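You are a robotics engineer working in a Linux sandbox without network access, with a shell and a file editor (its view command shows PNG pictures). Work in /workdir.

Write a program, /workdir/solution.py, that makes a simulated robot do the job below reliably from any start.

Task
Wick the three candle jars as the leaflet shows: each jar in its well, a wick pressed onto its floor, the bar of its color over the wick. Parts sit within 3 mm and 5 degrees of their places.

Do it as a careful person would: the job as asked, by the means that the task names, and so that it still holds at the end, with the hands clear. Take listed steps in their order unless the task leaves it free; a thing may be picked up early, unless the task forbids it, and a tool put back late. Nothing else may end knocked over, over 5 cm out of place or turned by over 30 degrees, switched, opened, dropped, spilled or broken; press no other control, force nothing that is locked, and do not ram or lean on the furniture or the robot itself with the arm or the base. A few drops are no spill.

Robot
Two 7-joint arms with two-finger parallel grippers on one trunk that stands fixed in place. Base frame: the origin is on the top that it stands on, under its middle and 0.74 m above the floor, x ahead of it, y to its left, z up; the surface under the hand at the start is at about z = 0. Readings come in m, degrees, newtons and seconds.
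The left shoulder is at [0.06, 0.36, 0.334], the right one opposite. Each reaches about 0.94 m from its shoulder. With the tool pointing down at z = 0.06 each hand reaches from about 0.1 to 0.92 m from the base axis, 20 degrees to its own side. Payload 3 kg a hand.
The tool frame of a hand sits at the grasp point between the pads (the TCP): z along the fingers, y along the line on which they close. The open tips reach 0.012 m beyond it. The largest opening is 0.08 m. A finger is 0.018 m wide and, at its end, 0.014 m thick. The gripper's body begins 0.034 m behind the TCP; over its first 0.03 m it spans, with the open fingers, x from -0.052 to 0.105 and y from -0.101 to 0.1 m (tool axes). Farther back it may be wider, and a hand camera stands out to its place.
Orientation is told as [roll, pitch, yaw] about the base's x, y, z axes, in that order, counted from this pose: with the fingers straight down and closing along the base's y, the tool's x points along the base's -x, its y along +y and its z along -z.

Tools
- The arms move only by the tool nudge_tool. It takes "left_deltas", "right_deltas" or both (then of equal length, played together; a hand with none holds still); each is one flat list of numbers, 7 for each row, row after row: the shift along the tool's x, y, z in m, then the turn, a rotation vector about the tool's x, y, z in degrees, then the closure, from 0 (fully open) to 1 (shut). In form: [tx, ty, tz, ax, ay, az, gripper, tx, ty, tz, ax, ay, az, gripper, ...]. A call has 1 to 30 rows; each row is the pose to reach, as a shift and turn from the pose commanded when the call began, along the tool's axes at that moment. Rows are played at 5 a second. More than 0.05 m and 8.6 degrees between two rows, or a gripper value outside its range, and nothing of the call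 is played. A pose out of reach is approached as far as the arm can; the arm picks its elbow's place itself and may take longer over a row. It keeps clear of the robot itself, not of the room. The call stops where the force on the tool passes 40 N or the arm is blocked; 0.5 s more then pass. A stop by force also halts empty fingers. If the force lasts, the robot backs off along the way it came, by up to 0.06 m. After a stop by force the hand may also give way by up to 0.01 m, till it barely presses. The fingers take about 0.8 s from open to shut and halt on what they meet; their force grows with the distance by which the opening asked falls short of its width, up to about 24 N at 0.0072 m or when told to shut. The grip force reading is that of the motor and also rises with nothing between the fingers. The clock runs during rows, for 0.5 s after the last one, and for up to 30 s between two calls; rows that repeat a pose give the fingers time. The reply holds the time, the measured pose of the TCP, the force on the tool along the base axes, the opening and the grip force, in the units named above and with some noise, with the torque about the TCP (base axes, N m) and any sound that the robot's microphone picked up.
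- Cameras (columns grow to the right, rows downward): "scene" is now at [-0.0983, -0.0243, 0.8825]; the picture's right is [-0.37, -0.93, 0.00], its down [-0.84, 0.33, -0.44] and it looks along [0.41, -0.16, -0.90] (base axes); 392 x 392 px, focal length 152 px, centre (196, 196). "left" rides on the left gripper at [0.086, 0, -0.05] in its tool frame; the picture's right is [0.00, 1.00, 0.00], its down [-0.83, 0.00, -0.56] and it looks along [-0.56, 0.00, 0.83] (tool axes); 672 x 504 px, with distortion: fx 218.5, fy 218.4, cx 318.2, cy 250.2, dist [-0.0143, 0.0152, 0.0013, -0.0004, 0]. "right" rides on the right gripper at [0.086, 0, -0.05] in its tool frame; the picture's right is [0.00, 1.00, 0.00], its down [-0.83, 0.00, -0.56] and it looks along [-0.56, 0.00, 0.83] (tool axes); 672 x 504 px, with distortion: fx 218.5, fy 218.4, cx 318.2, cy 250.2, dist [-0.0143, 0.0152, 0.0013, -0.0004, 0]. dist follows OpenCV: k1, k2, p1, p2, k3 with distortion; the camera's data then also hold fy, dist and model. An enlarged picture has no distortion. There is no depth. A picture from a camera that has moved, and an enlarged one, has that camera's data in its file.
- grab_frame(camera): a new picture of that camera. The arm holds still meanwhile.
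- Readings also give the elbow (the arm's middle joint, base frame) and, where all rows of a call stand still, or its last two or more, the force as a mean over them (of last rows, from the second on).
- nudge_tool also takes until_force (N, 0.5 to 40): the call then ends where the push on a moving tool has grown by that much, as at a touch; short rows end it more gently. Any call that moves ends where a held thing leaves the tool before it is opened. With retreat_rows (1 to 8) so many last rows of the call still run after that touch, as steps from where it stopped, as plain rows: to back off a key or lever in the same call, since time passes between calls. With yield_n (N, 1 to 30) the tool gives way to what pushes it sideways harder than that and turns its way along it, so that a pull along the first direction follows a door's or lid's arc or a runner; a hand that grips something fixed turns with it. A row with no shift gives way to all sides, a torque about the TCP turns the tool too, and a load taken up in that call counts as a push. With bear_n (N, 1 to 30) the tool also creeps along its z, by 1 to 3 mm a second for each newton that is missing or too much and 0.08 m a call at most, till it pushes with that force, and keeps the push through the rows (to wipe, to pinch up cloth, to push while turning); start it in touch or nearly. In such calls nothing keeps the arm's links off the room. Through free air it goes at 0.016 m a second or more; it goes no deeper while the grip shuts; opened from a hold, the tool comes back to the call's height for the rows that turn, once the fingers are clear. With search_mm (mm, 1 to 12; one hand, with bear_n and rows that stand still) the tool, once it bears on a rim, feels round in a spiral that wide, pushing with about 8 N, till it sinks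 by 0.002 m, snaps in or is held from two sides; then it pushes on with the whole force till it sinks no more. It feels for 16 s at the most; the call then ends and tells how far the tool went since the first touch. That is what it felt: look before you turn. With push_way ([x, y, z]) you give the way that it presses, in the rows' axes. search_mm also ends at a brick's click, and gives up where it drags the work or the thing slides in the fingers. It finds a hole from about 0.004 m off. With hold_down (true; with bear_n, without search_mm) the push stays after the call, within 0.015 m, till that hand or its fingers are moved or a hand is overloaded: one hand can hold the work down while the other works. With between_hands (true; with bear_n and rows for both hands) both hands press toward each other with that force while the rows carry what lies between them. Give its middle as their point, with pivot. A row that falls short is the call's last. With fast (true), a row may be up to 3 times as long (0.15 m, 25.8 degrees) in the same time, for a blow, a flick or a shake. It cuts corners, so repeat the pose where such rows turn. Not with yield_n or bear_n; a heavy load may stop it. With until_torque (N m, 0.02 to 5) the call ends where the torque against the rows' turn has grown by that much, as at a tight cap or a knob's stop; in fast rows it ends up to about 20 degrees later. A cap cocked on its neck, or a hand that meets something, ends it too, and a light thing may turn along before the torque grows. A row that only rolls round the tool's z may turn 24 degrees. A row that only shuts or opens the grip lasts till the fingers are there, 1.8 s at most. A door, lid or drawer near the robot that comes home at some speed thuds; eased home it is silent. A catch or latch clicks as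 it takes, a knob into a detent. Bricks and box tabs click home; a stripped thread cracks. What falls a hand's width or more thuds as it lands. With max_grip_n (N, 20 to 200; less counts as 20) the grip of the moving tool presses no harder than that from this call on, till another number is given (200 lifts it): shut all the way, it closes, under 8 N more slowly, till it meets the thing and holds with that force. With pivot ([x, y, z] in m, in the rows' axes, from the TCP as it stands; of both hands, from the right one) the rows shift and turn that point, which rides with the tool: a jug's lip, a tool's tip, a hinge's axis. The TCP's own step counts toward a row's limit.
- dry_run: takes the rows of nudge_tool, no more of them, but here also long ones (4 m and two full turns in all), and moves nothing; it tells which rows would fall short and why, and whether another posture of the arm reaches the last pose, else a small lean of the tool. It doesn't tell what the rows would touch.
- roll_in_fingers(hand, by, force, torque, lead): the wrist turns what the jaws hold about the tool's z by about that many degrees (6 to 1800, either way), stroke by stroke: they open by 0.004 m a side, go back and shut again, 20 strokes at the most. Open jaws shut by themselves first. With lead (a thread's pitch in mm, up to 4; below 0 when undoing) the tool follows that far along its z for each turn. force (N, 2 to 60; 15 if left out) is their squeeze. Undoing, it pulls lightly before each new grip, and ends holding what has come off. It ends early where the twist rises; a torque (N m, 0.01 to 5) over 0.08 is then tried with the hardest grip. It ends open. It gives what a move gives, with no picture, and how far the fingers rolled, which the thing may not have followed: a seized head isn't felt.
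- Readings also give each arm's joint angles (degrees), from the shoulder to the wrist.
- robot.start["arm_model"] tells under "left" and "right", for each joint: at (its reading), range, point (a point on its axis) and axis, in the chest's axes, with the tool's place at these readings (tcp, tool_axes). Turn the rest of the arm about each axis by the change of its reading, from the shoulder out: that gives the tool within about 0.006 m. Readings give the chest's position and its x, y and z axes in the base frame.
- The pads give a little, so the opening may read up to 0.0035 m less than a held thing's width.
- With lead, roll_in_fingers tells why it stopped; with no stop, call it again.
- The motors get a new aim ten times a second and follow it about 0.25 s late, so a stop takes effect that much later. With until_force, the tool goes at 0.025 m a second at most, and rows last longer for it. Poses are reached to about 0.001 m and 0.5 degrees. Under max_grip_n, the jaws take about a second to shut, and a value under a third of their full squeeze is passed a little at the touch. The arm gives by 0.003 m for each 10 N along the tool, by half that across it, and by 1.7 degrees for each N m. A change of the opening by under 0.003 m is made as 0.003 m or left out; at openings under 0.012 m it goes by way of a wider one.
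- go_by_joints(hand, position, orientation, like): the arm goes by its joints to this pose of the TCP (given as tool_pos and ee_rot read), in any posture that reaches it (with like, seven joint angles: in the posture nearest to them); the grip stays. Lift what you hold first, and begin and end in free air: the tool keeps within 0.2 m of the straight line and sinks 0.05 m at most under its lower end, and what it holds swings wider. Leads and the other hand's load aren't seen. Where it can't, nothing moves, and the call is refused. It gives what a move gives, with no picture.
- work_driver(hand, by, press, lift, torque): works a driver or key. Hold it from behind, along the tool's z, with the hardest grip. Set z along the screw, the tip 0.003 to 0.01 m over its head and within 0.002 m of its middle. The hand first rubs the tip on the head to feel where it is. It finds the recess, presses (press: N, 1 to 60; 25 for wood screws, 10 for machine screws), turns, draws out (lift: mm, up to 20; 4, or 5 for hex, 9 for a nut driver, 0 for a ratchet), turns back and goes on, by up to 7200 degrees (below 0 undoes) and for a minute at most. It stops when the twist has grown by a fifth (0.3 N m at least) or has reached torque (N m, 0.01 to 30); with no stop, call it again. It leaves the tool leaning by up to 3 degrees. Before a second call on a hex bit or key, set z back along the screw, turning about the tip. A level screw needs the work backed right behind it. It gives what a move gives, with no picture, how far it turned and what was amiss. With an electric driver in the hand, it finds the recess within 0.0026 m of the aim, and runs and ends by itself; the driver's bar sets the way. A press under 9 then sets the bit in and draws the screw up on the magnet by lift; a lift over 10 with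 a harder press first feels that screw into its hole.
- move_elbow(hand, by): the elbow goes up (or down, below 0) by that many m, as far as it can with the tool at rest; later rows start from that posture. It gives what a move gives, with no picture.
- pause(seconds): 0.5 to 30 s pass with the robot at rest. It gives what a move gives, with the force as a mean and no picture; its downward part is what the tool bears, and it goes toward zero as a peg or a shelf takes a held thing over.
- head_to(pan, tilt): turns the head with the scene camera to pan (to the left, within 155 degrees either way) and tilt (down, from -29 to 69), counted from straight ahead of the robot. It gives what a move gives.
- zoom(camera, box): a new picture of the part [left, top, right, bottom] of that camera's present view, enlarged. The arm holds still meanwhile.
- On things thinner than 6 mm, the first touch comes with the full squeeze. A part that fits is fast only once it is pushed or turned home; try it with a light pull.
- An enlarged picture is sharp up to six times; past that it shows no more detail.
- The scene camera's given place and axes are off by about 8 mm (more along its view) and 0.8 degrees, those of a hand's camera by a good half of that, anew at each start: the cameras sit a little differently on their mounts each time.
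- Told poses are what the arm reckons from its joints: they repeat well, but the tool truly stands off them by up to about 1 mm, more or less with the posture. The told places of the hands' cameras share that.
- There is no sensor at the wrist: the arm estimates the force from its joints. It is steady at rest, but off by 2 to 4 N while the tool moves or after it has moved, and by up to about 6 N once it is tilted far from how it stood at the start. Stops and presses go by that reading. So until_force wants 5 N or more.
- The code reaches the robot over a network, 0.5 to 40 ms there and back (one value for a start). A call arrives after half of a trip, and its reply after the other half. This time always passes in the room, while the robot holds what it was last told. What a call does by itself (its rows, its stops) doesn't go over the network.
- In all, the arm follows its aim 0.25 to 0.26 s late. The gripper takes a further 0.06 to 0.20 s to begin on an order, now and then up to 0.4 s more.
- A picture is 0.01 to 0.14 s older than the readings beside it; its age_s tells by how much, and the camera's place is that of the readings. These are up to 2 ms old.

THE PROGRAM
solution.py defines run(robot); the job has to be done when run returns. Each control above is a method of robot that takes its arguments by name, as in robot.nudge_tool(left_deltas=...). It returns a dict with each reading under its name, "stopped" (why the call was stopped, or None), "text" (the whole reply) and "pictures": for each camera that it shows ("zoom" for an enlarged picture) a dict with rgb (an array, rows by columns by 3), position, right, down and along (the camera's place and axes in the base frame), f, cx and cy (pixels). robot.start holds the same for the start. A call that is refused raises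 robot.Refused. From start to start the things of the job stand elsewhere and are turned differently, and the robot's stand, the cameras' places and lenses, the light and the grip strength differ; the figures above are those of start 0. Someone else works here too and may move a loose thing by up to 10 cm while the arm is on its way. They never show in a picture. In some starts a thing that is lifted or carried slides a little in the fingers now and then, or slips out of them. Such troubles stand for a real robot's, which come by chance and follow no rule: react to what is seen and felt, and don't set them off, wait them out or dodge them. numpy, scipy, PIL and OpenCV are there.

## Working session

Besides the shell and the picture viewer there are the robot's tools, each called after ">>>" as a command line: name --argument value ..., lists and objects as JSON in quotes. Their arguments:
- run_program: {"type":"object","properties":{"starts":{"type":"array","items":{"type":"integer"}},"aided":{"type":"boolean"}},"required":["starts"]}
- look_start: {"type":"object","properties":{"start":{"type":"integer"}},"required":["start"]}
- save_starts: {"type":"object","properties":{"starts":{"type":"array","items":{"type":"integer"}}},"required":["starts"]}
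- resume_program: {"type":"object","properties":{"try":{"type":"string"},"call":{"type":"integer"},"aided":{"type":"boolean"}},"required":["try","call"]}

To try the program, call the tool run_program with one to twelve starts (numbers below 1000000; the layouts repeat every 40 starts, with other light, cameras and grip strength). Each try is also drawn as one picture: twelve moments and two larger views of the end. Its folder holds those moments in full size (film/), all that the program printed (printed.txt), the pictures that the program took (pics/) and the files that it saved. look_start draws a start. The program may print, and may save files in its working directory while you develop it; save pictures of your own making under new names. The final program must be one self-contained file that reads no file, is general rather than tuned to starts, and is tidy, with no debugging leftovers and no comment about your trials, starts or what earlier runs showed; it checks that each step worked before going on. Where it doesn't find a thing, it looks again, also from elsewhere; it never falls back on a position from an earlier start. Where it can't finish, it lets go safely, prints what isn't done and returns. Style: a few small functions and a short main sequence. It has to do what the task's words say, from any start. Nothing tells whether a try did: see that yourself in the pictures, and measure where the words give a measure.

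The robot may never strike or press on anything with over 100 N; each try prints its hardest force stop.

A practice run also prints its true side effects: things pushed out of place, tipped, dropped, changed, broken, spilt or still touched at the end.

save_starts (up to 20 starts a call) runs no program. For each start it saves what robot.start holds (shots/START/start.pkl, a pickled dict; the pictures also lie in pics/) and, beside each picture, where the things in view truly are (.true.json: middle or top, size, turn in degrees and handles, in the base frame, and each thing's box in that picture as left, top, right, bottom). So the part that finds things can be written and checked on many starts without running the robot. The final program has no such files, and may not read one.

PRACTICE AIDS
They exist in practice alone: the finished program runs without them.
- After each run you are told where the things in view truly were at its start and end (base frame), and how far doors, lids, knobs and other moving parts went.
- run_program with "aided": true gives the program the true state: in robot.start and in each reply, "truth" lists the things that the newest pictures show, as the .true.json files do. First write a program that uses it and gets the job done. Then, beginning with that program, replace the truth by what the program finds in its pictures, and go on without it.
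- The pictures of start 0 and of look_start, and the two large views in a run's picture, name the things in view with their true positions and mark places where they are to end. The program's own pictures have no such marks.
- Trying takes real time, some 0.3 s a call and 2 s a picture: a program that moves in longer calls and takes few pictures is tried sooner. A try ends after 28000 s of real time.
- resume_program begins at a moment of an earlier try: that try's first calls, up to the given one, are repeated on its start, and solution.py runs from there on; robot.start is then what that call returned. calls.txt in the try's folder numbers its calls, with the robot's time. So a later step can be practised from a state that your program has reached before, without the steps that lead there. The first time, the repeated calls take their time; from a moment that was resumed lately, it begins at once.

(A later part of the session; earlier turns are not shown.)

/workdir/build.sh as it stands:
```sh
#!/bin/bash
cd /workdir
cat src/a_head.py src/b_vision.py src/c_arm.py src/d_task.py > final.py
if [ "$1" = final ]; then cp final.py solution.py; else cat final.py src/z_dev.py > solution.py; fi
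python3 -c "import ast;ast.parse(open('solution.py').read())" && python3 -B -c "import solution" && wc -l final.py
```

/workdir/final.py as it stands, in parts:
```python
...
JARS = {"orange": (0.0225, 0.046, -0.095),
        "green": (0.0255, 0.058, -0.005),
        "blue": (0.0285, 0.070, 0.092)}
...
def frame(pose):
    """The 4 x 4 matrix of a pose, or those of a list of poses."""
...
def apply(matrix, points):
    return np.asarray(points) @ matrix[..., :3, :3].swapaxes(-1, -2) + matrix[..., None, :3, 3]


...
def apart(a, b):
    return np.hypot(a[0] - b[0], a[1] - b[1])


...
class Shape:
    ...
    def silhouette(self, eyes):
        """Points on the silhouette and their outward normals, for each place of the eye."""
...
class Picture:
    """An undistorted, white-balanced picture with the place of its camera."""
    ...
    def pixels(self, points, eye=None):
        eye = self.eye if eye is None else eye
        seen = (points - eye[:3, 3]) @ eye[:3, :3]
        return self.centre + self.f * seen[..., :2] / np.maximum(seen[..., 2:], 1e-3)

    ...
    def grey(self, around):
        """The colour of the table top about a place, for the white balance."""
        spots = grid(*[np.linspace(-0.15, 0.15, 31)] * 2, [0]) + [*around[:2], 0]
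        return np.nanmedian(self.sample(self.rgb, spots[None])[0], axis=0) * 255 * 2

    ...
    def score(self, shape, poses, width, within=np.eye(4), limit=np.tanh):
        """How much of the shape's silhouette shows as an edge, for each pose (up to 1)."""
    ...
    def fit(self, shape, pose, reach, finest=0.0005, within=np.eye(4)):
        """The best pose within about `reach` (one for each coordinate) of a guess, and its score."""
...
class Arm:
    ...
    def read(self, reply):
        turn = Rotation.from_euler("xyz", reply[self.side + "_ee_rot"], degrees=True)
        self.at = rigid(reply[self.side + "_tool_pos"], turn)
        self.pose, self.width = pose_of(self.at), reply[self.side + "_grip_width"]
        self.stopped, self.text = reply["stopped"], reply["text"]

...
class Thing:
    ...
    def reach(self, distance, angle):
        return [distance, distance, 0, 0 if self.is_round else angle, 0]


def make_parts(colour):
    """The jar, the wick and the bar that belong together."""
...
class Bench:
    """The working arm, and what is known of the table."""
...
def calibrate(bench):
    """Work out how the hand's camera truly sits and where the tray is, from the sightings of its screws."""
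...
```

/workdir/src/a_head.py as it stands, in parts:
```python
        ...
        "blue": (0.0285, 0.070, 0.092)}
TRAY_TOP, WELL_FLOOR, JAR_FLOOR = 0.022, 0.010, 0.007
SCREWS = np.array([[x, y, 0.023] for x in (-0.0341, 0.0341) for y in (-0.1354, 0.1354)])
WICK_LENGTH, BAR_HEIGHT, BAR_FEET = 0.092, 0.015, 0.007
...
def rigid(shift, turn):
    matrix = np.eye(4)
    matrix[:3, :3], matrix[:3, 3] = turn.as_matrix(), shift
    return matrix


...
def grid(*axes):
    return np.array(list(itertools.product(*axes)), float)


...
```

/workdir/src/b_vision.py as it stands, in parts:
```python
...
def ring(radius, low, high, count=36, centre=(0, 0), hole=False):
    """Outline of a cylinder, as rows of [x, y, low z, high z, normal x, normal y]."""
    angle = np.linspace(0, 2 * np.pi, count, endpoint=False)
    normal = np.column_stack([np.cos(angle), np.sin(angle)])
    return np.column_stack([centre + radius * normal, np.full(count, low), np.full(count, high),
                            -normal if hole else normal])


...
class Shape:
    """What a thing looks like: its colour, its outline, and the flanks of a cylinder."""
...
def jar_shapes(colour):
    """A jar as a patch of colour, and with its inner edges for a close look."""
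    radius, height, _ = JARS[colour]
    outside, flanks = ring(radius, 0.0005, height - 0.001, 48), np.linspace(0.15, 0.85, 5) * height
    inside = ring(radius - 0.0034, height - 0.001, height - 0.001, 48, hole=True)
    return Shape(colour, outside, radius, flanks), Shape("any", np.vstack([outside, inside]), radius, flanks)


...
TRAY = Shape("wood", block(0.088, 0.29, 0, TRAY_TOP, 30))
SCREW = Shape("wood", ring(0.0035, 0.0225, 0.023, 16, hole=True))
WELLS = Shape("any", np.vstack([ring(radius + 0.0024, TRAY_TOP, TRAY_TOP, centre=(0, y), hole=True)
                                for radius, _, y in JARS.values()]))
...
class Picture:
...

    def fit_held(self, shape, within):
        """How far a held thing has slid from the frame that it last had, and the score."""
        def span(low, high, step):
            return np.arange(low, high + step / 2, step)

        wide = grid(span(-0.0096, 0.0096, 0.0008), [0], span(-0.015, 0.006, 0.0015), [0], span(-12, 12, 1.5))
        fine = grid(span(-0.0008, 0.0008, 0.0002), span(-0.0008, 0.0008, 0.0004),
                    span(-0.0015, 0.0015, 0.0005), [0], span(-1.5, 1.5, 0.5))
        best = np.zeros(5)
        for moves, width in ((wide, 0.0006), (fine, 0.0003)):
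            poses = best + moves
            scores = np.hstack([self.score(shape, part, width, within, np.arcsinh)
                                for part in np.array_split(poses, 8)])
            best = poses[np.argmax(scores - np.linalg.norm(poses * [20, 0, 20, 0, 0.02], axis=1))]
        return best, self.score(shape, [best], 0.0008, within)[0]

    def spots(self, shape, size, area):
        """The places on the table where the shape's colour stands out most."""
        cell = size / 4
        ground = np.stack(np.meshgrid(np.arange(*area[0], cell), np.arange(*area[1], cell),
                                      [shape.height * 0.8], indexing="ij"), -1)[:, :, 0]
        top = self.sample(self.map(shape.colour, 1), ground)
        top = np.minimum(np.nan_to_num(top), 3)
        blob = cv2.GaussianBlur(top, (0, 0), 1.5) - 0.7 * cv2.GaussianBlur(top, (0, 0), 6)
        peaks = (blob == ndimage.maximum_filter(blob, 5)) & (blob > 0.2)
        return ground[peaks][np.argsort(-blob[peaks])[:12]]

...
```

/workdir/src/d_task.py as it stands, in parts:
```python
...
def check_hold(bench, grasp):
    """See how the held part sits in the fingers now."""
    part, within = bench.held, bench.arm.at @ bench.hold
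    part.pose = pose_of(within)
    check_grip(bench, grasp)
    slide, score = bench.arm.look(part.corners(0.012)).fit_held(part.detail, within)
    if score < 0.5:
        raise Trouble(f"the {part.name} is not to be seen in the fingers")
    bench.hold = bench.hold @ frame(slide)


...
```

View /workdir/runs/013_start2/film.png

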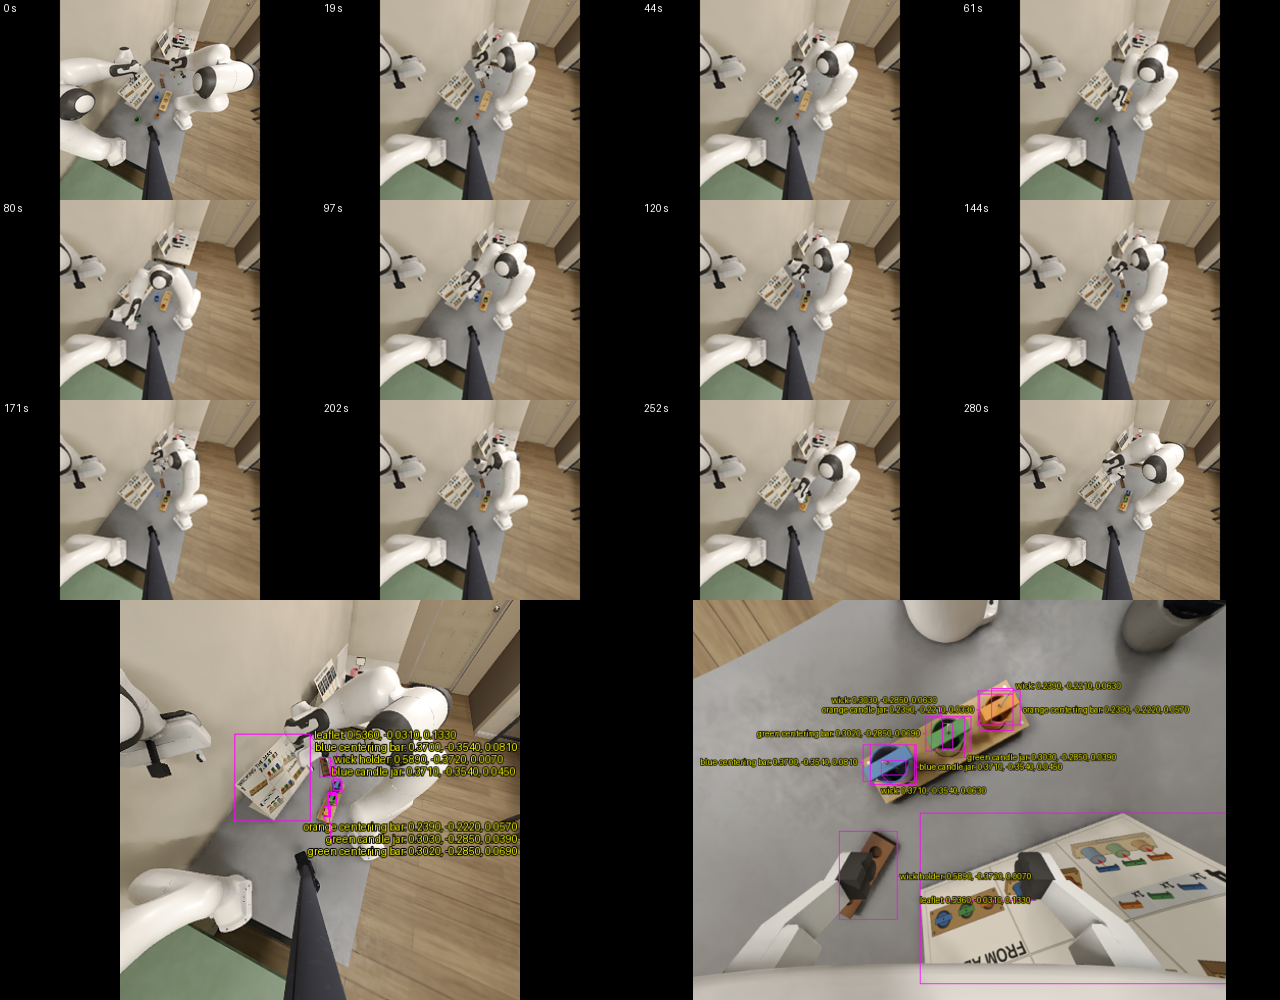

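```bash
cd /workdir; ls runs/013_start7 runs/013_start7/pics | head -60; cat t6.py; head -c 1500 runs/013_start7/calls.txt; cat runs/013_start7/pics/$(ls runs/013_start7/pics | grep json | sed -n 12p)
```

```text
runs/013_start7:
calls.txt
film
film.png
pics
pics.pkl
printed.txt
solution.py

runs/013_start7/pics:
000_left.json
000_left.png
000_right.json
000_right.png
000_scene.json
000_scene.png
001_zoom.json
001_zoom.png
002_zoom.json
002_zoom.png
006_zoom.json
006_zoom.png
009_zoom.json
009_zoom.png
014_zoom.json
014_zoom.png
018_zoom.json
018_zoom.png
021_zoom.json
021_zoom.png
025_zoom.json
025_zoom.png
029_zoom.json
029_zoom.png
032_zoom.json
032_zoom.png
036_zoom.json
036_zoom.png
039_zoom.json
039_zoom.png
043_zoom.json
043_zoom.png
046_zoom.json
046_zoom.png
050_zoom.json
050_zoom.png
057_zoom.json
057_zoom.png
060_zoom.json
060_zoom.png
068_zoom.json
068_zoom.png
071_zoom.json
071_zoom.png
075_zoom.json
075_zoom.png
082_zoom.json
082_zoom.png
086_zoom.json
086_zoom.png
from feas import *
def drawp(p,shape,pose,im,col,k=1):
    F=frame([pose]); eyes=apply(np.linalg.inv(F),p.eye[None,:3,3])[:,0]
    for q in p.pixels(apply(F,shape.silhouette(eyes)[0])[0]): cv2.circle(im,tuple(np.clip((q*k-.5)*16,-1e5,1e5).astype(int)),32,col,-1,cv2.LINE_AA,4)
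def img(p,k=1): return cv2.resize(np.clip(p.rgb*255,0,255).astype('u1')[:,:,::-1],None,fx=k,fy=k,interpolation=cv2.INTER_CUBIC)
if __name__=='__main__':
    b=bench_of(7); ims=[]
    cor=rigid([0.0061,-0.0034,-0.0024],Rotation.from_rotvec([-0.09,-0.25,0.85],degrees=True))
    for n in (6,20,24,40):
        d=loadpic(f'runs/011_start7/pics/{n:03d}_zoom.png'); p=Picture(d,Picture(d).grey([.3,0]),cor if n>6 else np.eye(4)); k=1.29 if n==6 else 1
        im=img(p,k); drawp(p,LEAFLET,b.leaflet,im,(0,255,0),k); drawp(p,LEAFLET,np.array([.5575,-.025,0,58.6,0]),im,(0,0,255),k)
        print(p.fit(LEAFLET,b.leaflet,[.02,.02,0,4,0],.003),b.leaflet)
        m=cv2.cvtColor(cv2.resize(np.clip(p.map('pale',1)*60+80,0,255).astype('u1'),None,fx=k,fy=k),cv2.COLOR_GRAY2BGR)
        ims.append(np.vstack([im[:500],m[:500]]))
    cv2.imwrite('v.png',cv2.resize(np.hstack(ims),None,fx=.78,fy=.78,interpolation=cv2.INTER_AREA))
1 0.0 s zoom
2 0.1 s zoom
3 2.2 s nudge_tool
4 5.3 s nudge_tool
5 5.3 s zoom
6 6.5 s dry_run
7 9.4 s nudge_tool
8 9.4 s zoom
9 9.6 s dry_run
10 12.5 s nudge_tool
11 15.3 s nudge_tool
12 15.3 s zoom
13 15.6 s dry_run
14 19.1 s nudge_tool
15 19.1 s zoom
16 19.4 s dry_run
17 22.3 s nudge_tool
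18 22.3 s zoom
19 22.6 s dry_run
20 25.5 s nudge_tool
21 25.6 s zoom
22 26.8 s dry_run
23 30.5 s nudge_tool
24 30.6 s zoom
25 31.3 s dry_run
26 34.6 s nudge_tool
27 34.6 s zoom
28 35.5 s dry_run
29 38.4 s nudge_tool
30 38.5 s zoom
31 38.7 s dry_run
32 41.2 s nudge_tool
33 41.3 s zoom
34 41.6 s dry_run
35 43.5 s nudge_tool
36 43.5 s zoom
37 45.3 s dry_run
38 48.0 s nudge_tool
39 48.0 s zoom
40 49.7 s nudge_tool
41 52.2 s nudge_tool
42 52.2 s zoom
43 53.1 s nudge_tool
44 54.5 s nudge_tool
45 55.4 s nudge_tool
46 55.5 s dry_run
47 57.8 s nudge_tool
48 57.9 s zoom
49 58.9 s nudge_tool
50 59.6 s nudge_tool
51 59.6 s zoom
52 60.7 s nudge_tool
53 61.9 s nudge_tool
54 63.5 s nudge_tool
55 64.4 s nudge_tool
56 65.7 s nudge_tool
57 65.8 s zoom
58 66.7 s dry_run
59 69.7 s nudge_tool
60 69.7 s zoom
61 71.2 s nudge_tool
62 73.7 s nudge_tool
63 73.7 s zoom
64 74.5 s nudge_tool
65 76.1 s nudge_tool
66 77.4 s nudge_tool
67 77.5 s dry_run
68 81.6 s nudge_tool
69 81.7 s zoom
70 82.6 s nudge_tool
71 83.4 s nudge_tool
72 83.4 s zoom
73 84.4 s nudge_tool
74 85.7 s nudge_tool
75 87.5 s nudge_tool
76 88.4 s nudge_tool
77 89.7 s nudge_tool
78 89.7 s zoom
79 91.7 s dry_run
80 95.2 s nudge_tool
81 95.2 s zoom
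82 96.{"position": [0.402, -0.2355, 0.3066], "right": [-0.3412, 0.94, 0.0], "down": [0.9374, 0.3403, 0.0742], "along": [0.0697, 0.0254, -0.9972], "f": 220.8, "cx": 328.5, "cy": 252.1, "age_s": 0.041}
```

```bash
cd /workdir; cat data.py | head -30; cat > rl.py <<'EOF'
import glob,pickle,json,re,numpy as np,cv2
from PIL import Image
from final import *
np.set_printoptions(precision=4,suppress=True,linewidth=200)
def loadpic(f):
    d=json.load(open(f[:-4]+'.json')); d={k:(np.array(v) if isinstance(v,list) else v) for k,v in d.items()}; d['rgb']=np.array(Image.open(f).convert('RGB')); return d
def runpics(run):
    r=glob.glob(f'runs/{run}*')[0]; info=pickle.load(open(r+'/pics.pkl','rb')); files=sorted(glob.glob(r+'/pics/*_zoom.png'),key=lambda f:int(f.split('/')[-1].split('_')[0]))
    assert len(files)==len(info),(len(files),len(info))
    for (n,i),f in zip(sorted(info.items()),files): i['file']=f
    return info
def pic(i,cor=None):
    d=loadpic(i['file']); w=i['white'] if i['white'] is not None else Picture(d).grey([.3,0])
    return Picture(d,w,(i['cor'] if i['cor'] is not None else np.eye(4)) if cor is None else cor)
def drawp(p,shape,pose,im,col,k=1,within=np.eye(4),r=24):
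    F=within@frame([pose]); eyes=apply(np.linalg.inv(F),p.eye[None,:3,3])[:,0]
    for q in p.pixels(apply(F,shape.silhouette(eyes)[0])[0]): cv2.circle(im,tuple(np.clip((q*k-.5)*16,-1e5,1e5).astype(int)),r,col,-1,cv2.LINE_AA,4)
def img(p,k=1): return cv2.resize(np.clip(p.rgb*255,0,255).astype('u1')[:,:,::-1],None,fx=k,fy=k,interpolation=cv2.INTER_CUBIC)
def tile(ims,cols,w=640,name='v.png'):
    ims=[cv2.resize(i,(w,int(i.shape[0]*w/i.shape[1])),interpolation=cv2.INTER_AREA) for i in ims]
    h=max(i.shape[0] for i in ims); ims=[np.pad(i,((0,h-i.shape[0]),(0,0),(0,0))) for i in ims]
    while len(ims)%cols: ims.append(ims[0]*0)
    cv2.imwrite(name,np.vstack([np.hstack(ims[i:i+cols]) for i in range(0,len(ims),cols)]))
def truth(i,name): return [t for t in i['truth'] if t['name']==name]
EOF
cat > t9.py <<'EOF'
from rl import *
ims=[]
for run,n,c in (('013_start2',42,'orange'),('013_start2',87,'blue'),('013_start7',84,'blue'),('013_start7',91,'blue')):
    I=runpics(run); i=I[n]; p=pic(i); jar=make_parts(c)[0]; t=truth(i,c+' candle jar')[0]
    pose=np.r_[t['centre'][:2],t['centre'][2]-JARS[c][1]/2,0,0]
    print(p.rgb.shape,p.f,pose,p.eye[:3,3])
    im=img(p,1.3); drawp(p,jar.detail,pose,im,(0,255,0),1.3)
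    if n!=91:
        q,s=p.fit(jar.detail,pose,[.002,.002,0,0,0],.0003); drawp(p,jar.detail,q,im,(0,0,255),1.3); print(q,s)
    ims.append(im)
tile(ims,2,760)
EOF
python3 t9.py
```

```text
import json,pickle,numpy as np,glob,cv2,os
def start(s): return pickle.load(open(f'/workdir/shots/{s}/start.pkl','rb'))
def truth(s):
    T={}
    for c in ('scene','left','right'):
        for t in json.load(open(f'/workdir/shots/{s}/pics/000_{c}.true.json'))['things']:
            T[(t['name'],tuple(t['centre']))]=t
    return list(T.values())
def loadpic(f):
    c=json.load(open(f[:-4]+'.json')); c={k:(np.array(v) if isinstance(v,list) else v) for k,v in c.items()}
    c['rgb']=cv2.imread(f)[:,:,::-1].copy(); return c
(506, 672, 3) 416.5 [ 0.166 -0.118  0.     0.     0.   ] [ 0.143  -0.1596  0.1175]
[ 0.1655 -0.1196  0.      0.      0.    ] 0.9409346
(506, 672, 3) 385.8 [ 0.365 -0.192  0.     0.     0.   ] [ 0.3243 -0.2168  0.1414]
[ 0.3626 -0.1933  0.      0.      0.    ] 0.7867212
(506, 672, 3) 418.2 [ 0.025 -0.166  0.     0.     0.   ] [ 0.0012 -0.1659  0.1599]
[ 0.024  -0.1664  0.      0.      0.    ] 0.9769513
(506, 672, 3) 429.4 [ 0.372 -0.353  0.037  0.     0.   ] [ 0.3481 -0.3474  0.1971]
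```

View /workdir/v.png

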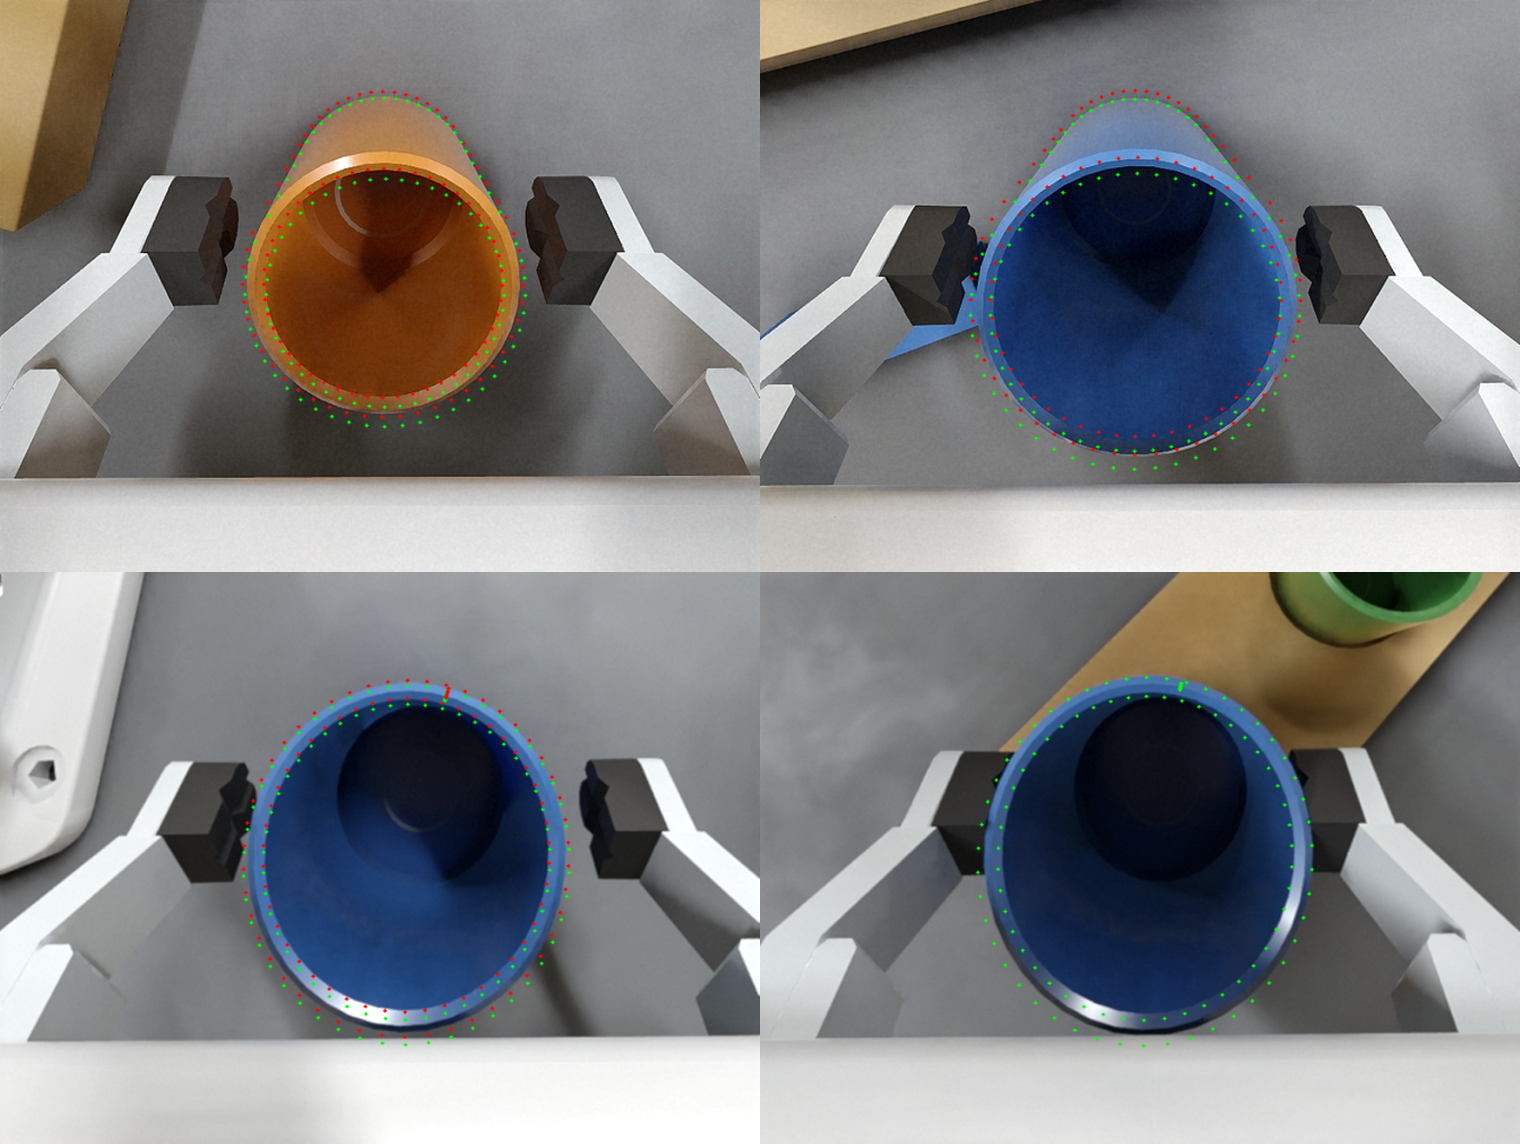

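```bash
cd /workdir; cat > t10.py <<'EOF'
from rl import *
import sys
def sightings(run):
    I=runpics(run); last=I[max(I)]; S=[]
    for n,i in I.items():
        if n<6 or n>36: continue
        p=pic(i,last['cor']); tray=last['tray']
        for k,s in enumerate(apply(frame(tray),SCREWS)):
            pose,sc=p.fit(SCREW,[*s[:2],0,0,0],[.002,.002,0,0,0],.0003)
            if sc>.55: S.append((p,k,p.pixels(np.r_[pose[:2],s[2]]),n))
    return S,last
for run in ('013_start2','013_start7'):
    S,last=sightings(run); print(run,len(S))
    for free in ([],[9],[10,11],[9,10,11]):
        def full(v):
            x=np.zeros(12); x[:9]=v[:9]; x[free]=v[9:]; return x
        def res(v):
            x=full(v); cor=rigid(x[:3],Rotation.from_rotvec(x[3:6])); tray=np.r_[x[6:8],0,x[8],0]
            sc=apply(frame(tray),SCREWS*[1+x[10],1+x[11],1])
            return np.hstack([((p.pixels(sc[k],p.told@cor)-p.centre)*(1+x[9])+p.centre-q)*np.linalg.norm(p.told[:3,3]-sc[k])/p.f*1000 for p,k,q,n in S])
        r=least_squares(res,np.r_[np.zeros(6),last['tray'][[0,1,3]],np.zeros(len(free))],x_scale='jac',loss='soft_l1',f_scale=.5)
        x=full(r.x); cov=np.linalg.inv(r.jac.T@r.jac)*np.mean(r.fun**2)
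        print(free,x[:3]*1000,np.degrees(x[3:6]),x[6:9],x[9:],'rms',np.sqrt(np.mean(r.fun**2)).round(3),'sd',(np.sqrt(np.diag(cov))[[0,1,2]+list(range(9,9+len(free)))]*1000).round(2))
EOF
python3 t10.py
```

```text
013_start2 29
[] [-0.1631  2.0267  5.2042] [ 0.0917  0.245  -0.2713] [  0.3055  -0.2884 225.0611] [0. 0. 0.] rms 0.295 sd [0.16 0.19 0.08]
[9] [-0.137   2.178   4.7336] [ 0.1309  0.235  -0.2674] [  0.3055  -0.2884 225.0588] [0.0027 0.     0.    ] rms 0.283 sd [0.16 0.2  0.32 1.82]
[10, 11] [-0.1999  1.9243  5.4438] [ 0.0996  0.2402 -0.2589] [  0.3055  -0.2885 225.0433] [ 0.     -0.0018 -0.0015] rms 0.273 sd [0.15 0.17 0.11 1.34 0.53]
[9, 10, 11] [-0.1795  2.1115  4.8779] [ 0.1518  0.2295 -0.2557] [  0.3055  -0.2885 225.0428] [ 0.0034 -0.0021 -0.0015] rms 0.255 sd [0.14 0.18 0.29 1.63 1.25 0.49]
013_start7 25
[] [ 5.3022 -3.1932 -1.5633] [-0.1892  0.11    0.3052] [  0.3055  -0.2883 225.038 ] [0. 0. 0.] rms 0.323 sd [0.24 0.31 0.12]
[9] [ 5.2702 -3.3615 -1.1326] [-0.2287  0.119   0.3013] [  0.3055  -0.2883 225.0405] [-0.0024  0.      0.    ] rms 0.321 sd [0.24 0.36 0.47 2.53]
[10, 11] [ 5.21   -3.35   -0.8917] [-0.1427  0.0753  0.3385] [  0.3054  -0.2885 225.004 ] [ 0.     -0.0029 -0.0038] rms 0.139 sd [0.1  0.12 0.07 0.75 0.27]
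[9, 10, 11] [ 5.1931 -3.4494 -0.6266] [-0.1677  0.0801  0.3369] [  0.3054  -0.2885 225.0043] [-0.0015 -0.0029 -0.0038] rms 0.136 sd [0.1  0.14 0.19 0.97 0.73 0.26]
```

```bash
cd /workdir; cat > t11.py <<'EOF'
from rl import *
import final
def takes(run):
    txt=open(glob.glob(f'runs/{run}*/printed.txt')[0]).read(); I=runpics(run)
    for m in re.finditer(r'\[(\d+) \d+s\] taken (\w+) (\w+) \[([^\]]*)\]',txt):
        n=max(k for k in I if k<int(m[1])); yield n,I[n],m[2],m[3],np.array(m[4].split(),float)
if __name__=='__main__':
  for run in ('013_start2','013_start7'):
    for n,i,c,kind,pose in takes(run):
        part=[t for t in make_parts(c) if t.kind==kind][0]; p=pic(i)
        nm={'jar':c+' candle jar','bar':c+' centering bar','wick':'wick'}[kind]
        t=min(truth(i,nm),key=lambda t:apart(t['centre'],pose))
        out=[]
        for dz in (0,-.001,-.002,-.003,-.004):
            q,s=p.fit(part.detail,np.r_[t['centre'][:2],pose[2]+dz,pose[3],0],part.reach(.002,3),.0003)
            s=p.score(part.detail,[q],.0003,limit=np.arcsinh)[0]
            e=q[:2]-t['centre'][:2]; a=np.radians(pose[3])
            out.append(f"{(e@[np.cos(a),np.sin(a)])*1000:5.1f} {s:.2f}")
        print(run,n,c,kind,' | '.join(out))
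EOF
python3 t11.py; cat > t12.py <<'EOF'
from rl import *
I=runpics('013_start2'); ims=[]
for n in (30,33):
    i=I[n]; p=pic(i); last=I[max(I)]
    for s in apply(frame(last['tray']),SCREWS):
        q=p.pixels(s).astype(int)
        if (q>25).all() and q[0]<640 and q[1]<480: ims.append(cv2.resize(img(p)[q[1]-20:q[1]+20,q[0]-20:q[0]+20],None,fx=8,fy=8,interpolation=cv2.INTER_CUBIC))
tile(ims,4,320)
EOF
python3 t12.py
```

```text
013_start2 42 orange jar  -1.7 0.84 |  -1.0 1.21 |  -0.2 1.24 |  -0.2 0.97 |   1.2 0.85
013_start2 66 green jar  -1.1 0.66 |  -0.5 0.91 |   0.4 0.84 |   0.2 0.70 |   0.3 0.62
013_start2 87 blue jar  -2.8 0.73 |  -1.0 1.06 |  -0.3 1.14 |  -0.2 1.00 |   1.2 0.76
013_start2 109 orange wick   0.2 1.05 |  -0.3 1.14 |   0.1 1.31 |   0.3 1.38 |   0.7 1.44
013_start2 131 green wick  -0.2 1.08 |  -0.5 1.10 |  -0.2 1.32 |   0.1 1.37 |   0.4 1.42
013_start2 154 blue wick  -0.1 1.05 |  -0.9 0.97 |  -0.1 1.19 |   0.1 1.30 |   0.4 1.35
013_start2 180 orange bar  -1.6 1.35 |  -1.1 1.72 |  -0.6 1.89 |  -0.1 1.76 |   0.4 1.55
013_start2 203 green bar  -0.9 0.99 |  -0.2 1.21 |   0.4 1.46 |   0.9 1.41 |   1.3 1.24
013_start2 225 blue bar  -1.0 1.08 |  -0.5 1.38 |  -0.0 1.70 |   0.4 1.66 |   0.9 1.43
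013_start7 42 orange jar  -2.3 0.87 |  -1.1 1.24 |  -0.3 1.27 |   0.5 1.01 |   0.9 0.91
013_start7 63 green jar  -0.9 0.68 |  -0.3 0.93 |   0.4 0.82 |   0.4 0.69 |   0.6 0.59
013_start7 84 blue jar  -1.1 1.09 |  -0.9 1.50 |  -0.7 1.47 |  -1.0 1.15 |   0.4 0.99
```

View /workdir/v.png

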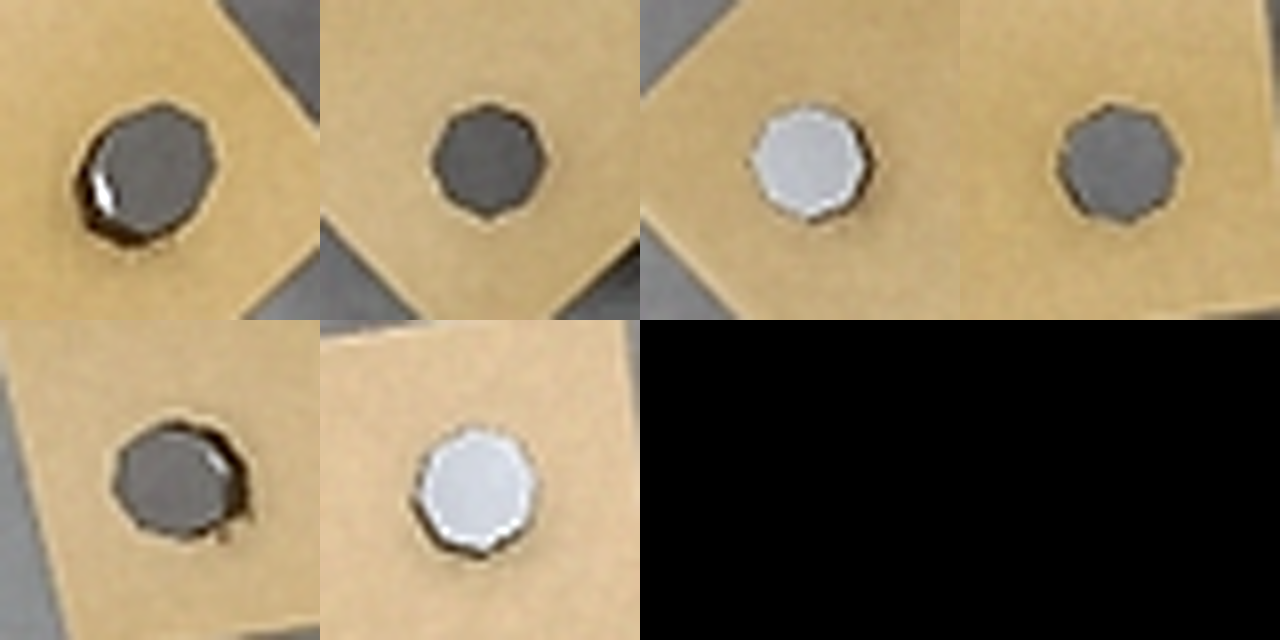

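```bash
cd /workdir; sed -i 's/TRAY_TOP, WELL_FLOOR, JAR_FLOOR = 0.022,/TRAY_TOP, WELL_FLOOR, JAR_FLOOR = 0.024,/; s/\[\[x, y, 0.023\] for x in (-0.0341, 0.0341) for y in (-0.1354, 0.1354)\]/[[x, y, 0.025] for x in (-0.034, 0.034) for y in (-0.135, 0.135)]/' src/a_head.py; sed -i 's/ring(0.0035, 0.0225, 0.023, 16, hole=True)/ring(0.0035, 0.025, 0.025, 16, hole=True)/' src/b_vision.py; ./build.sh; cat > t13.py <<'EOF'
from rl import *
from t11 import takes
import final
def recal(run):
    I=runpics(run); last=I[max(I)]; b=Bench(None); b.tray=last['tray'].copy(); b.leaflet=np.zeros(5)
    class A: pass
    b.arm=A(); b.arm.camera=A()
    for n in (8,12,15,18,30,33):
        if n not in I: n=max(k for k in I if k<n)
        p=pic(I[n],last['cor'])
        for k,s in enumerate(apply(frame(b.tray),SCREWS)):
            pose,sc=p.fit(SCREW,[*s[:2],0,0,0],[.003,.003,0,0,0],.0003)
            if sc>.45: b.sightings.append((p,k,p.pixels(np.r_[pose[:2],s[2]])))
    calibrate(b); return b.arm.camera.correction,b.tray
if __name__=='__main__':
  for run in ('013_start2','013_start7'):
    cor,tray=recal(run); print(cor[:3,3],tray)
    for n,i,c,kind,pose in takes(run):
        part=[t for t in make_parts(c) if t.kind==kind][0]; p=pic(i,cor)
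        nm={'jar':c+' candle jar','bar':c+' centering bar','wick':'wick'}[kind]
        t=min(truth(i,nm),key=lambda t:apart(t['centre'],pose))
        out=[]
        for dz in (.002,.001,0,-.001,-.002):
            q,s=p.fit(part.detail,np.r_[t['centre'][:2],pose[2]+dz,pose[3],0],part.reach(.002,3),.0003)
            s=p.score(part.detail,[q],.0003,limit=np.arcsinh)[0]
            e=q[:2]-t['centre'][:2]; a=np.radians(pose[3])
            out.append(f"{(e@[np.cos(a),np.sin(a)])*1000:5.1f} {s:.2f}")
        print(run,n,c,kind,' | '.join(out))
    I=runpics(run); p=pic(I[36],cor)
    for dz in (.002,.001,0,-.001,-.002):
        q,s=p.fit(WELLS,tray+[0,0,dz,0,0],[.001,.001,0,.3,0],.0003); print(dz,q,p.score(WELLS,[q],.0003,limit=np.arcsinh))
EOF
python3 t13.py
```

```text
970 final.py
[-0.0007  0.0018  0.0033] [  0.3053  -0.2886   0.     225.0644   0.    ]
013_start2 42 orange jar  -2.8 0.75 |  -1.4 1.15 |  -0.6 1.26 |   0.2 1.00 |   0.7 0.87
013_start2 66 green jar  -2.5 0.59 |  -0.9 0.87 |  -0.0 0.90 |  -0.1 0.75 |   1.4 0.62
013_start2 87 blue jar  -3.0 0.71 |  -1.4 1.01 |  -0.6 1.19 |  -0.5 1.04 |   0.8 0.80
013_start2 109 orange wick  -0.1 1.05 |  -0.7 1.09 |  -0.3 1.29 |   0.1 1.37 |   0.4 1.42
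013_start2 131 green wick  -0.4 1.08 |  -0.1 1.07 |  -0.4 1.29 |  -0.2 1.37 |   0.1 1.42
013_start2 154 blue wick  -0.4 1.06 |  -0.1 1.02 |  -0.4 1.14 |  -0.1 1.28 |   0.1 1.33
013_start2 180 orange bar  -2.1 1.30 |  -1.4 1.64 |  -0.9 1.87 |  -0.4 1.82 |   0.1 1.59
013_start2 203 green bar  -1.3 0.97 |  -0.5 1.13 |   0.0 1.43 |   0.5 1.46 |   1.0 1.27
013_start2 225 blue bar  -1.6 1.04 |  -0.8 1.31 |  -0.3 1.65 |   0.2 1.70 |   0.6 1.48
0.002 [  0.306   -0.2883   0.002  225.0456   0.    ] [0.5962]
0.001 [  0.3057  -0.2885   0.001  225.0831   0.    ] [0.7331]
0 [  0.3055  -0.2886   0.     225.0644   0.    ] [0.8133]
-0.001 [  0.3053  -0.2887  -0.001  225.0269   0.    ] [0.663]
-0.002 [  0.3037  -0.2885  -0.002  224.9144   0.    ] [0.6379]
[ 0.0053 -0.0026 -0.0032] [  0.3056  -0.2883   0.     224.9605   0.    ]
013_start7 42 orange jar  -2.4 0.87 |  -1.2 1.15 |  -0.5 1.32 |   0.4 1.12 |   0.8 0.94
013_start7 63 green jar  -1.7 0.58 |  -0.4 0.88 |   0.3 0.91 |   0.4 0.74 |   0.7 0.62
013_start7 84 blue jar  -0.1 0.87 |  -0.4 1.35 |  -0.2 1.55 |   0.1 1.23 |  -0.3 1.04
0.002 [  0.3063  -0.2883   0.002  224.9792   0.    ] [0.5352]
0.001 [  0.3058  -0.2882   0.001  224.9605   0.    ] [0.6482]
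0 [  0.3056  -0.2884   0.     224.9792   0.    ] [0.7011]
-0.001 [  0.3054  -0.2885  -0.001  224.9605   0.    ] [0.6076]
-0.002 [  0.3073  -0.2891  -0.002  224.3605   0.    ] [0.5776]
```

```bash
cd /workdir; python3 - <<'EOF'
import re
p='src/b_vision.py'; s=open(p).read()
a=s.index('    def fit_held('); b=s.index('    def spots(')
s=s[:a]+'''    def fit_held(self, shape, within, height):
        """How far a thing that is held at a height has slid from the frame that it last had, and the score."""
        def span(limit, step):
            return np.arange(-limit, limit + step / 2, step)

        def about_foot(moves):
            return moves + height * (np.array([0, 0, 1, 0, 0]) - np.pad(frame(moves)[:, :3, 2], ((0, 0), (0, 2))))

        wide = grid(span(0.009, 0.001), [0], span(0.0105, 0.0015) - 0.0045, [0], span(15, 1.5))
        fine = grid(span(0.0008, 0.0002), span(0.0008, 0.0004), span(0.0015, 0.0005), [0], span(1.5, 0.5))
        best = np.zeros(5)
        for moves, width in ((wide, 0.0006), (fine, 0.0003)):
            moves = best + moves
            scores = np.hstack([self.score(shape, about_foot(part), width, within, np.arcsinh)
                                for part in np.array_split(moves, 8)])
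            best = moves[np.argmax(scores - abs(moves) @ [20, 20, 20, 0, 0.03])]
        slide = about_foot(best[None])
        return slide[0], self.score(shape, slide, 0.0008, within)[0]

'''+s[b:]
s=s.replace('''    inside = ring(radius - 0.0034, height - 0.001, height - 0.001, 48, hole=True)
    return Shape(colour, outside, radius, flanks), Shape("any", np.vstack([outside, inside]), radius, flanks)''','''    inside = [ring(radius - 0.0034, z, z, 48, hole=True) for z in (JAR_FLOOR, height - 0.001)]
    return Shape(colour, outside, radius, flanks), Shape("any", np.vstack([outside, *inside]), radius, flanks)''')
open(p,'w').write(s)
p='src/d_task.py'; s=open(p).read()
s=s.replace("fit_held(part.detail, within)","fit_held(part.detail, within, grasp.height)")
open(p,'w').write(s)
EOF
./build.sh; cat > t14.py <<'EOF'
from rl import *
from t11 import takes
from t13 import recal
ims=[]
for run in ('013_start2','013_start7'):
    cor,tray=recal(run); I=runpics(run)
    for n,i,c,kind,pose in takes(run):
        part=[t for t in make_parts(c) if t.kind==kind][0]; p=pic(i,cor)
        q,s=p.fit(part.detail,pose,part.reach(.002,3),.0003)
        m=min(k for k in I if k>n); j=I[m]; hold=j['hold']
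        # redo hold
        d=np.linalg.inv(frame(pose))@frame(q); hold=hold@d; hold[1,3]=0
        p=pic(j,cor); w=j['at']@hold
        sl,sc=p.fit_held(part.detail,w,part.grasps[0].height)
        print(run,m,c,kind,round(s,2),sl*[1000,1000,1000,1,1],round(sc,2))
        if m in (48,69,91,94,116,187):
            im=img(p,1.3); drawp(p,part.detail,sl,im,(0,0,255),1.3,w); ims.append(im)
tile(ims[:6],3,520)
EOF
python3 t14.py
```

```text
973 final.py
013_start2 48 orange jar 0.81 [ 0.5142  0.      0.5014  0.     -0.5   ] 0.75
013_start2 72 green jar 0.7 [ 0.0189  0.      0.0018  0.     -0.5   ] 0.75
013_start2 94 blue jar 0.78 [ 0.3236 -0.4     0.0023  0.     -0.5   ] 0.8
013_start2 116 orange wick 0.92 [-0.2 -0.4  1.   0.   0. ] 0.91
013_start2 138 green wick 0.92 [-0.4 -0.4  1.   0.   0. ] 0.92
013_start2 163 blue wick 0.85 [-0.4 -0.4 -0.   0.   0. ] 0.91
013_start2 187 orange bar 0.97 [ 1.  -0.4 -0.5  0.   0. ] 0.93
013_start2 210 green bar 0.97 [-0.2859  0.     -0.4973  0.     -1.    ] 0.91
013_start2 231 blue bar 0.98 [ 0.2  0.  -0.5  0.   0. ] 0.93
013_start7 48 orange jar 0.82 [ 0.3142  0.      0.5014  0.     -0.5   ] 0.73
013_start7 69 green jar 0.72 [-0.4  0.4  0.5  0.   0. ] 0.72
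013_start7 91 blue jar 0.93 [0.2 0.  0.5 0.  0. ] 0.94
```

View /workdir/v.png

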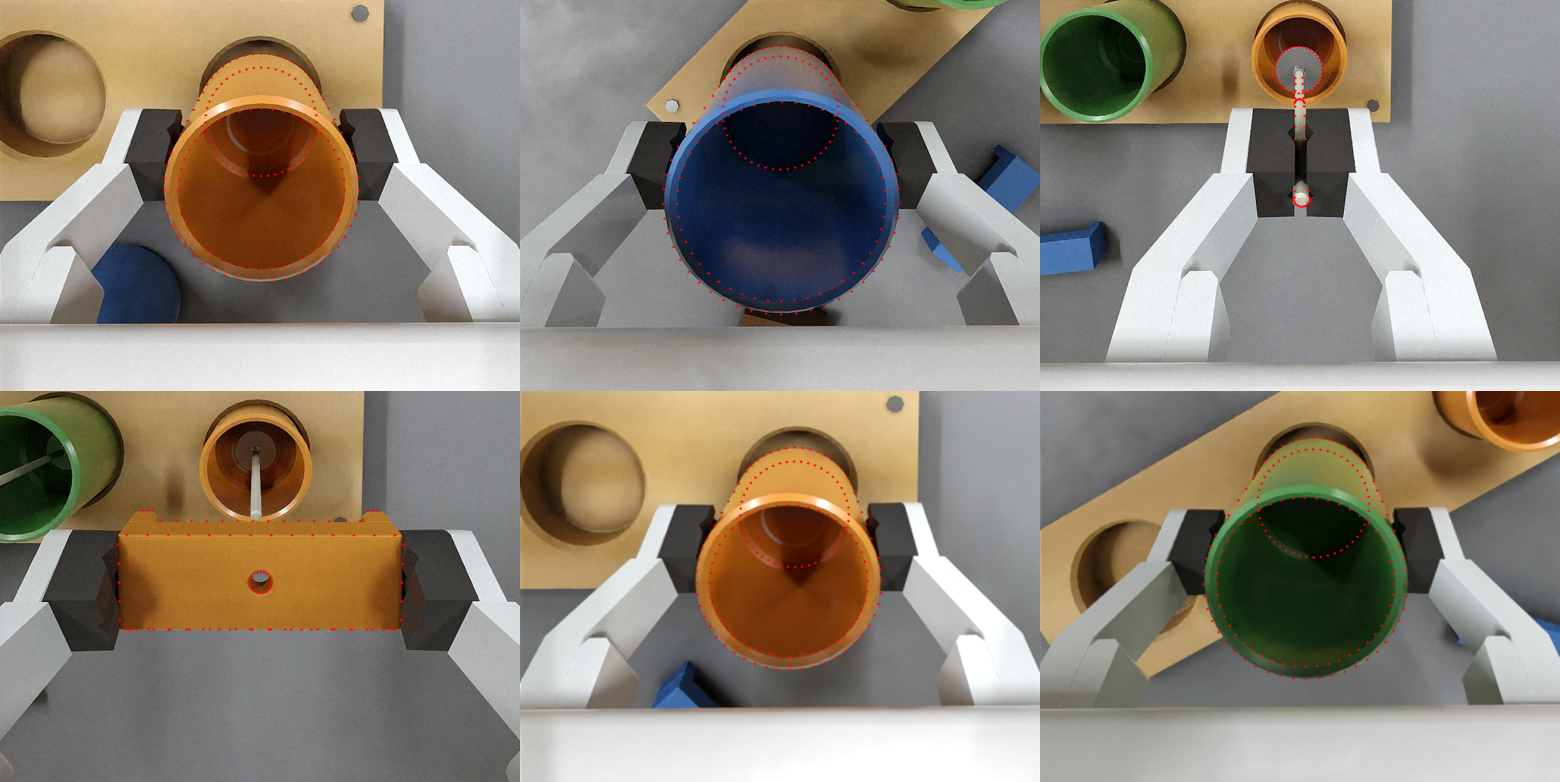

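```bash
cd /workdir; python3 - <<'EOF'
p='src/b_vision.py'; s=open(p).read()
s=s.replace('''    inside = [ring(radius - 0.0034, z, z, 48, hole=True) for z in (JAR_FLOOR, height - 0.001)]''','''    inside = [ring(radius - 0.0034, z, z, count, hole=True) for z, count in ((JAR_FLOOR, 24), (height - 0.001, 48))]''')
open(p,'w').write(s)
EOF
./build.sh
```

```text
973 final.py
```

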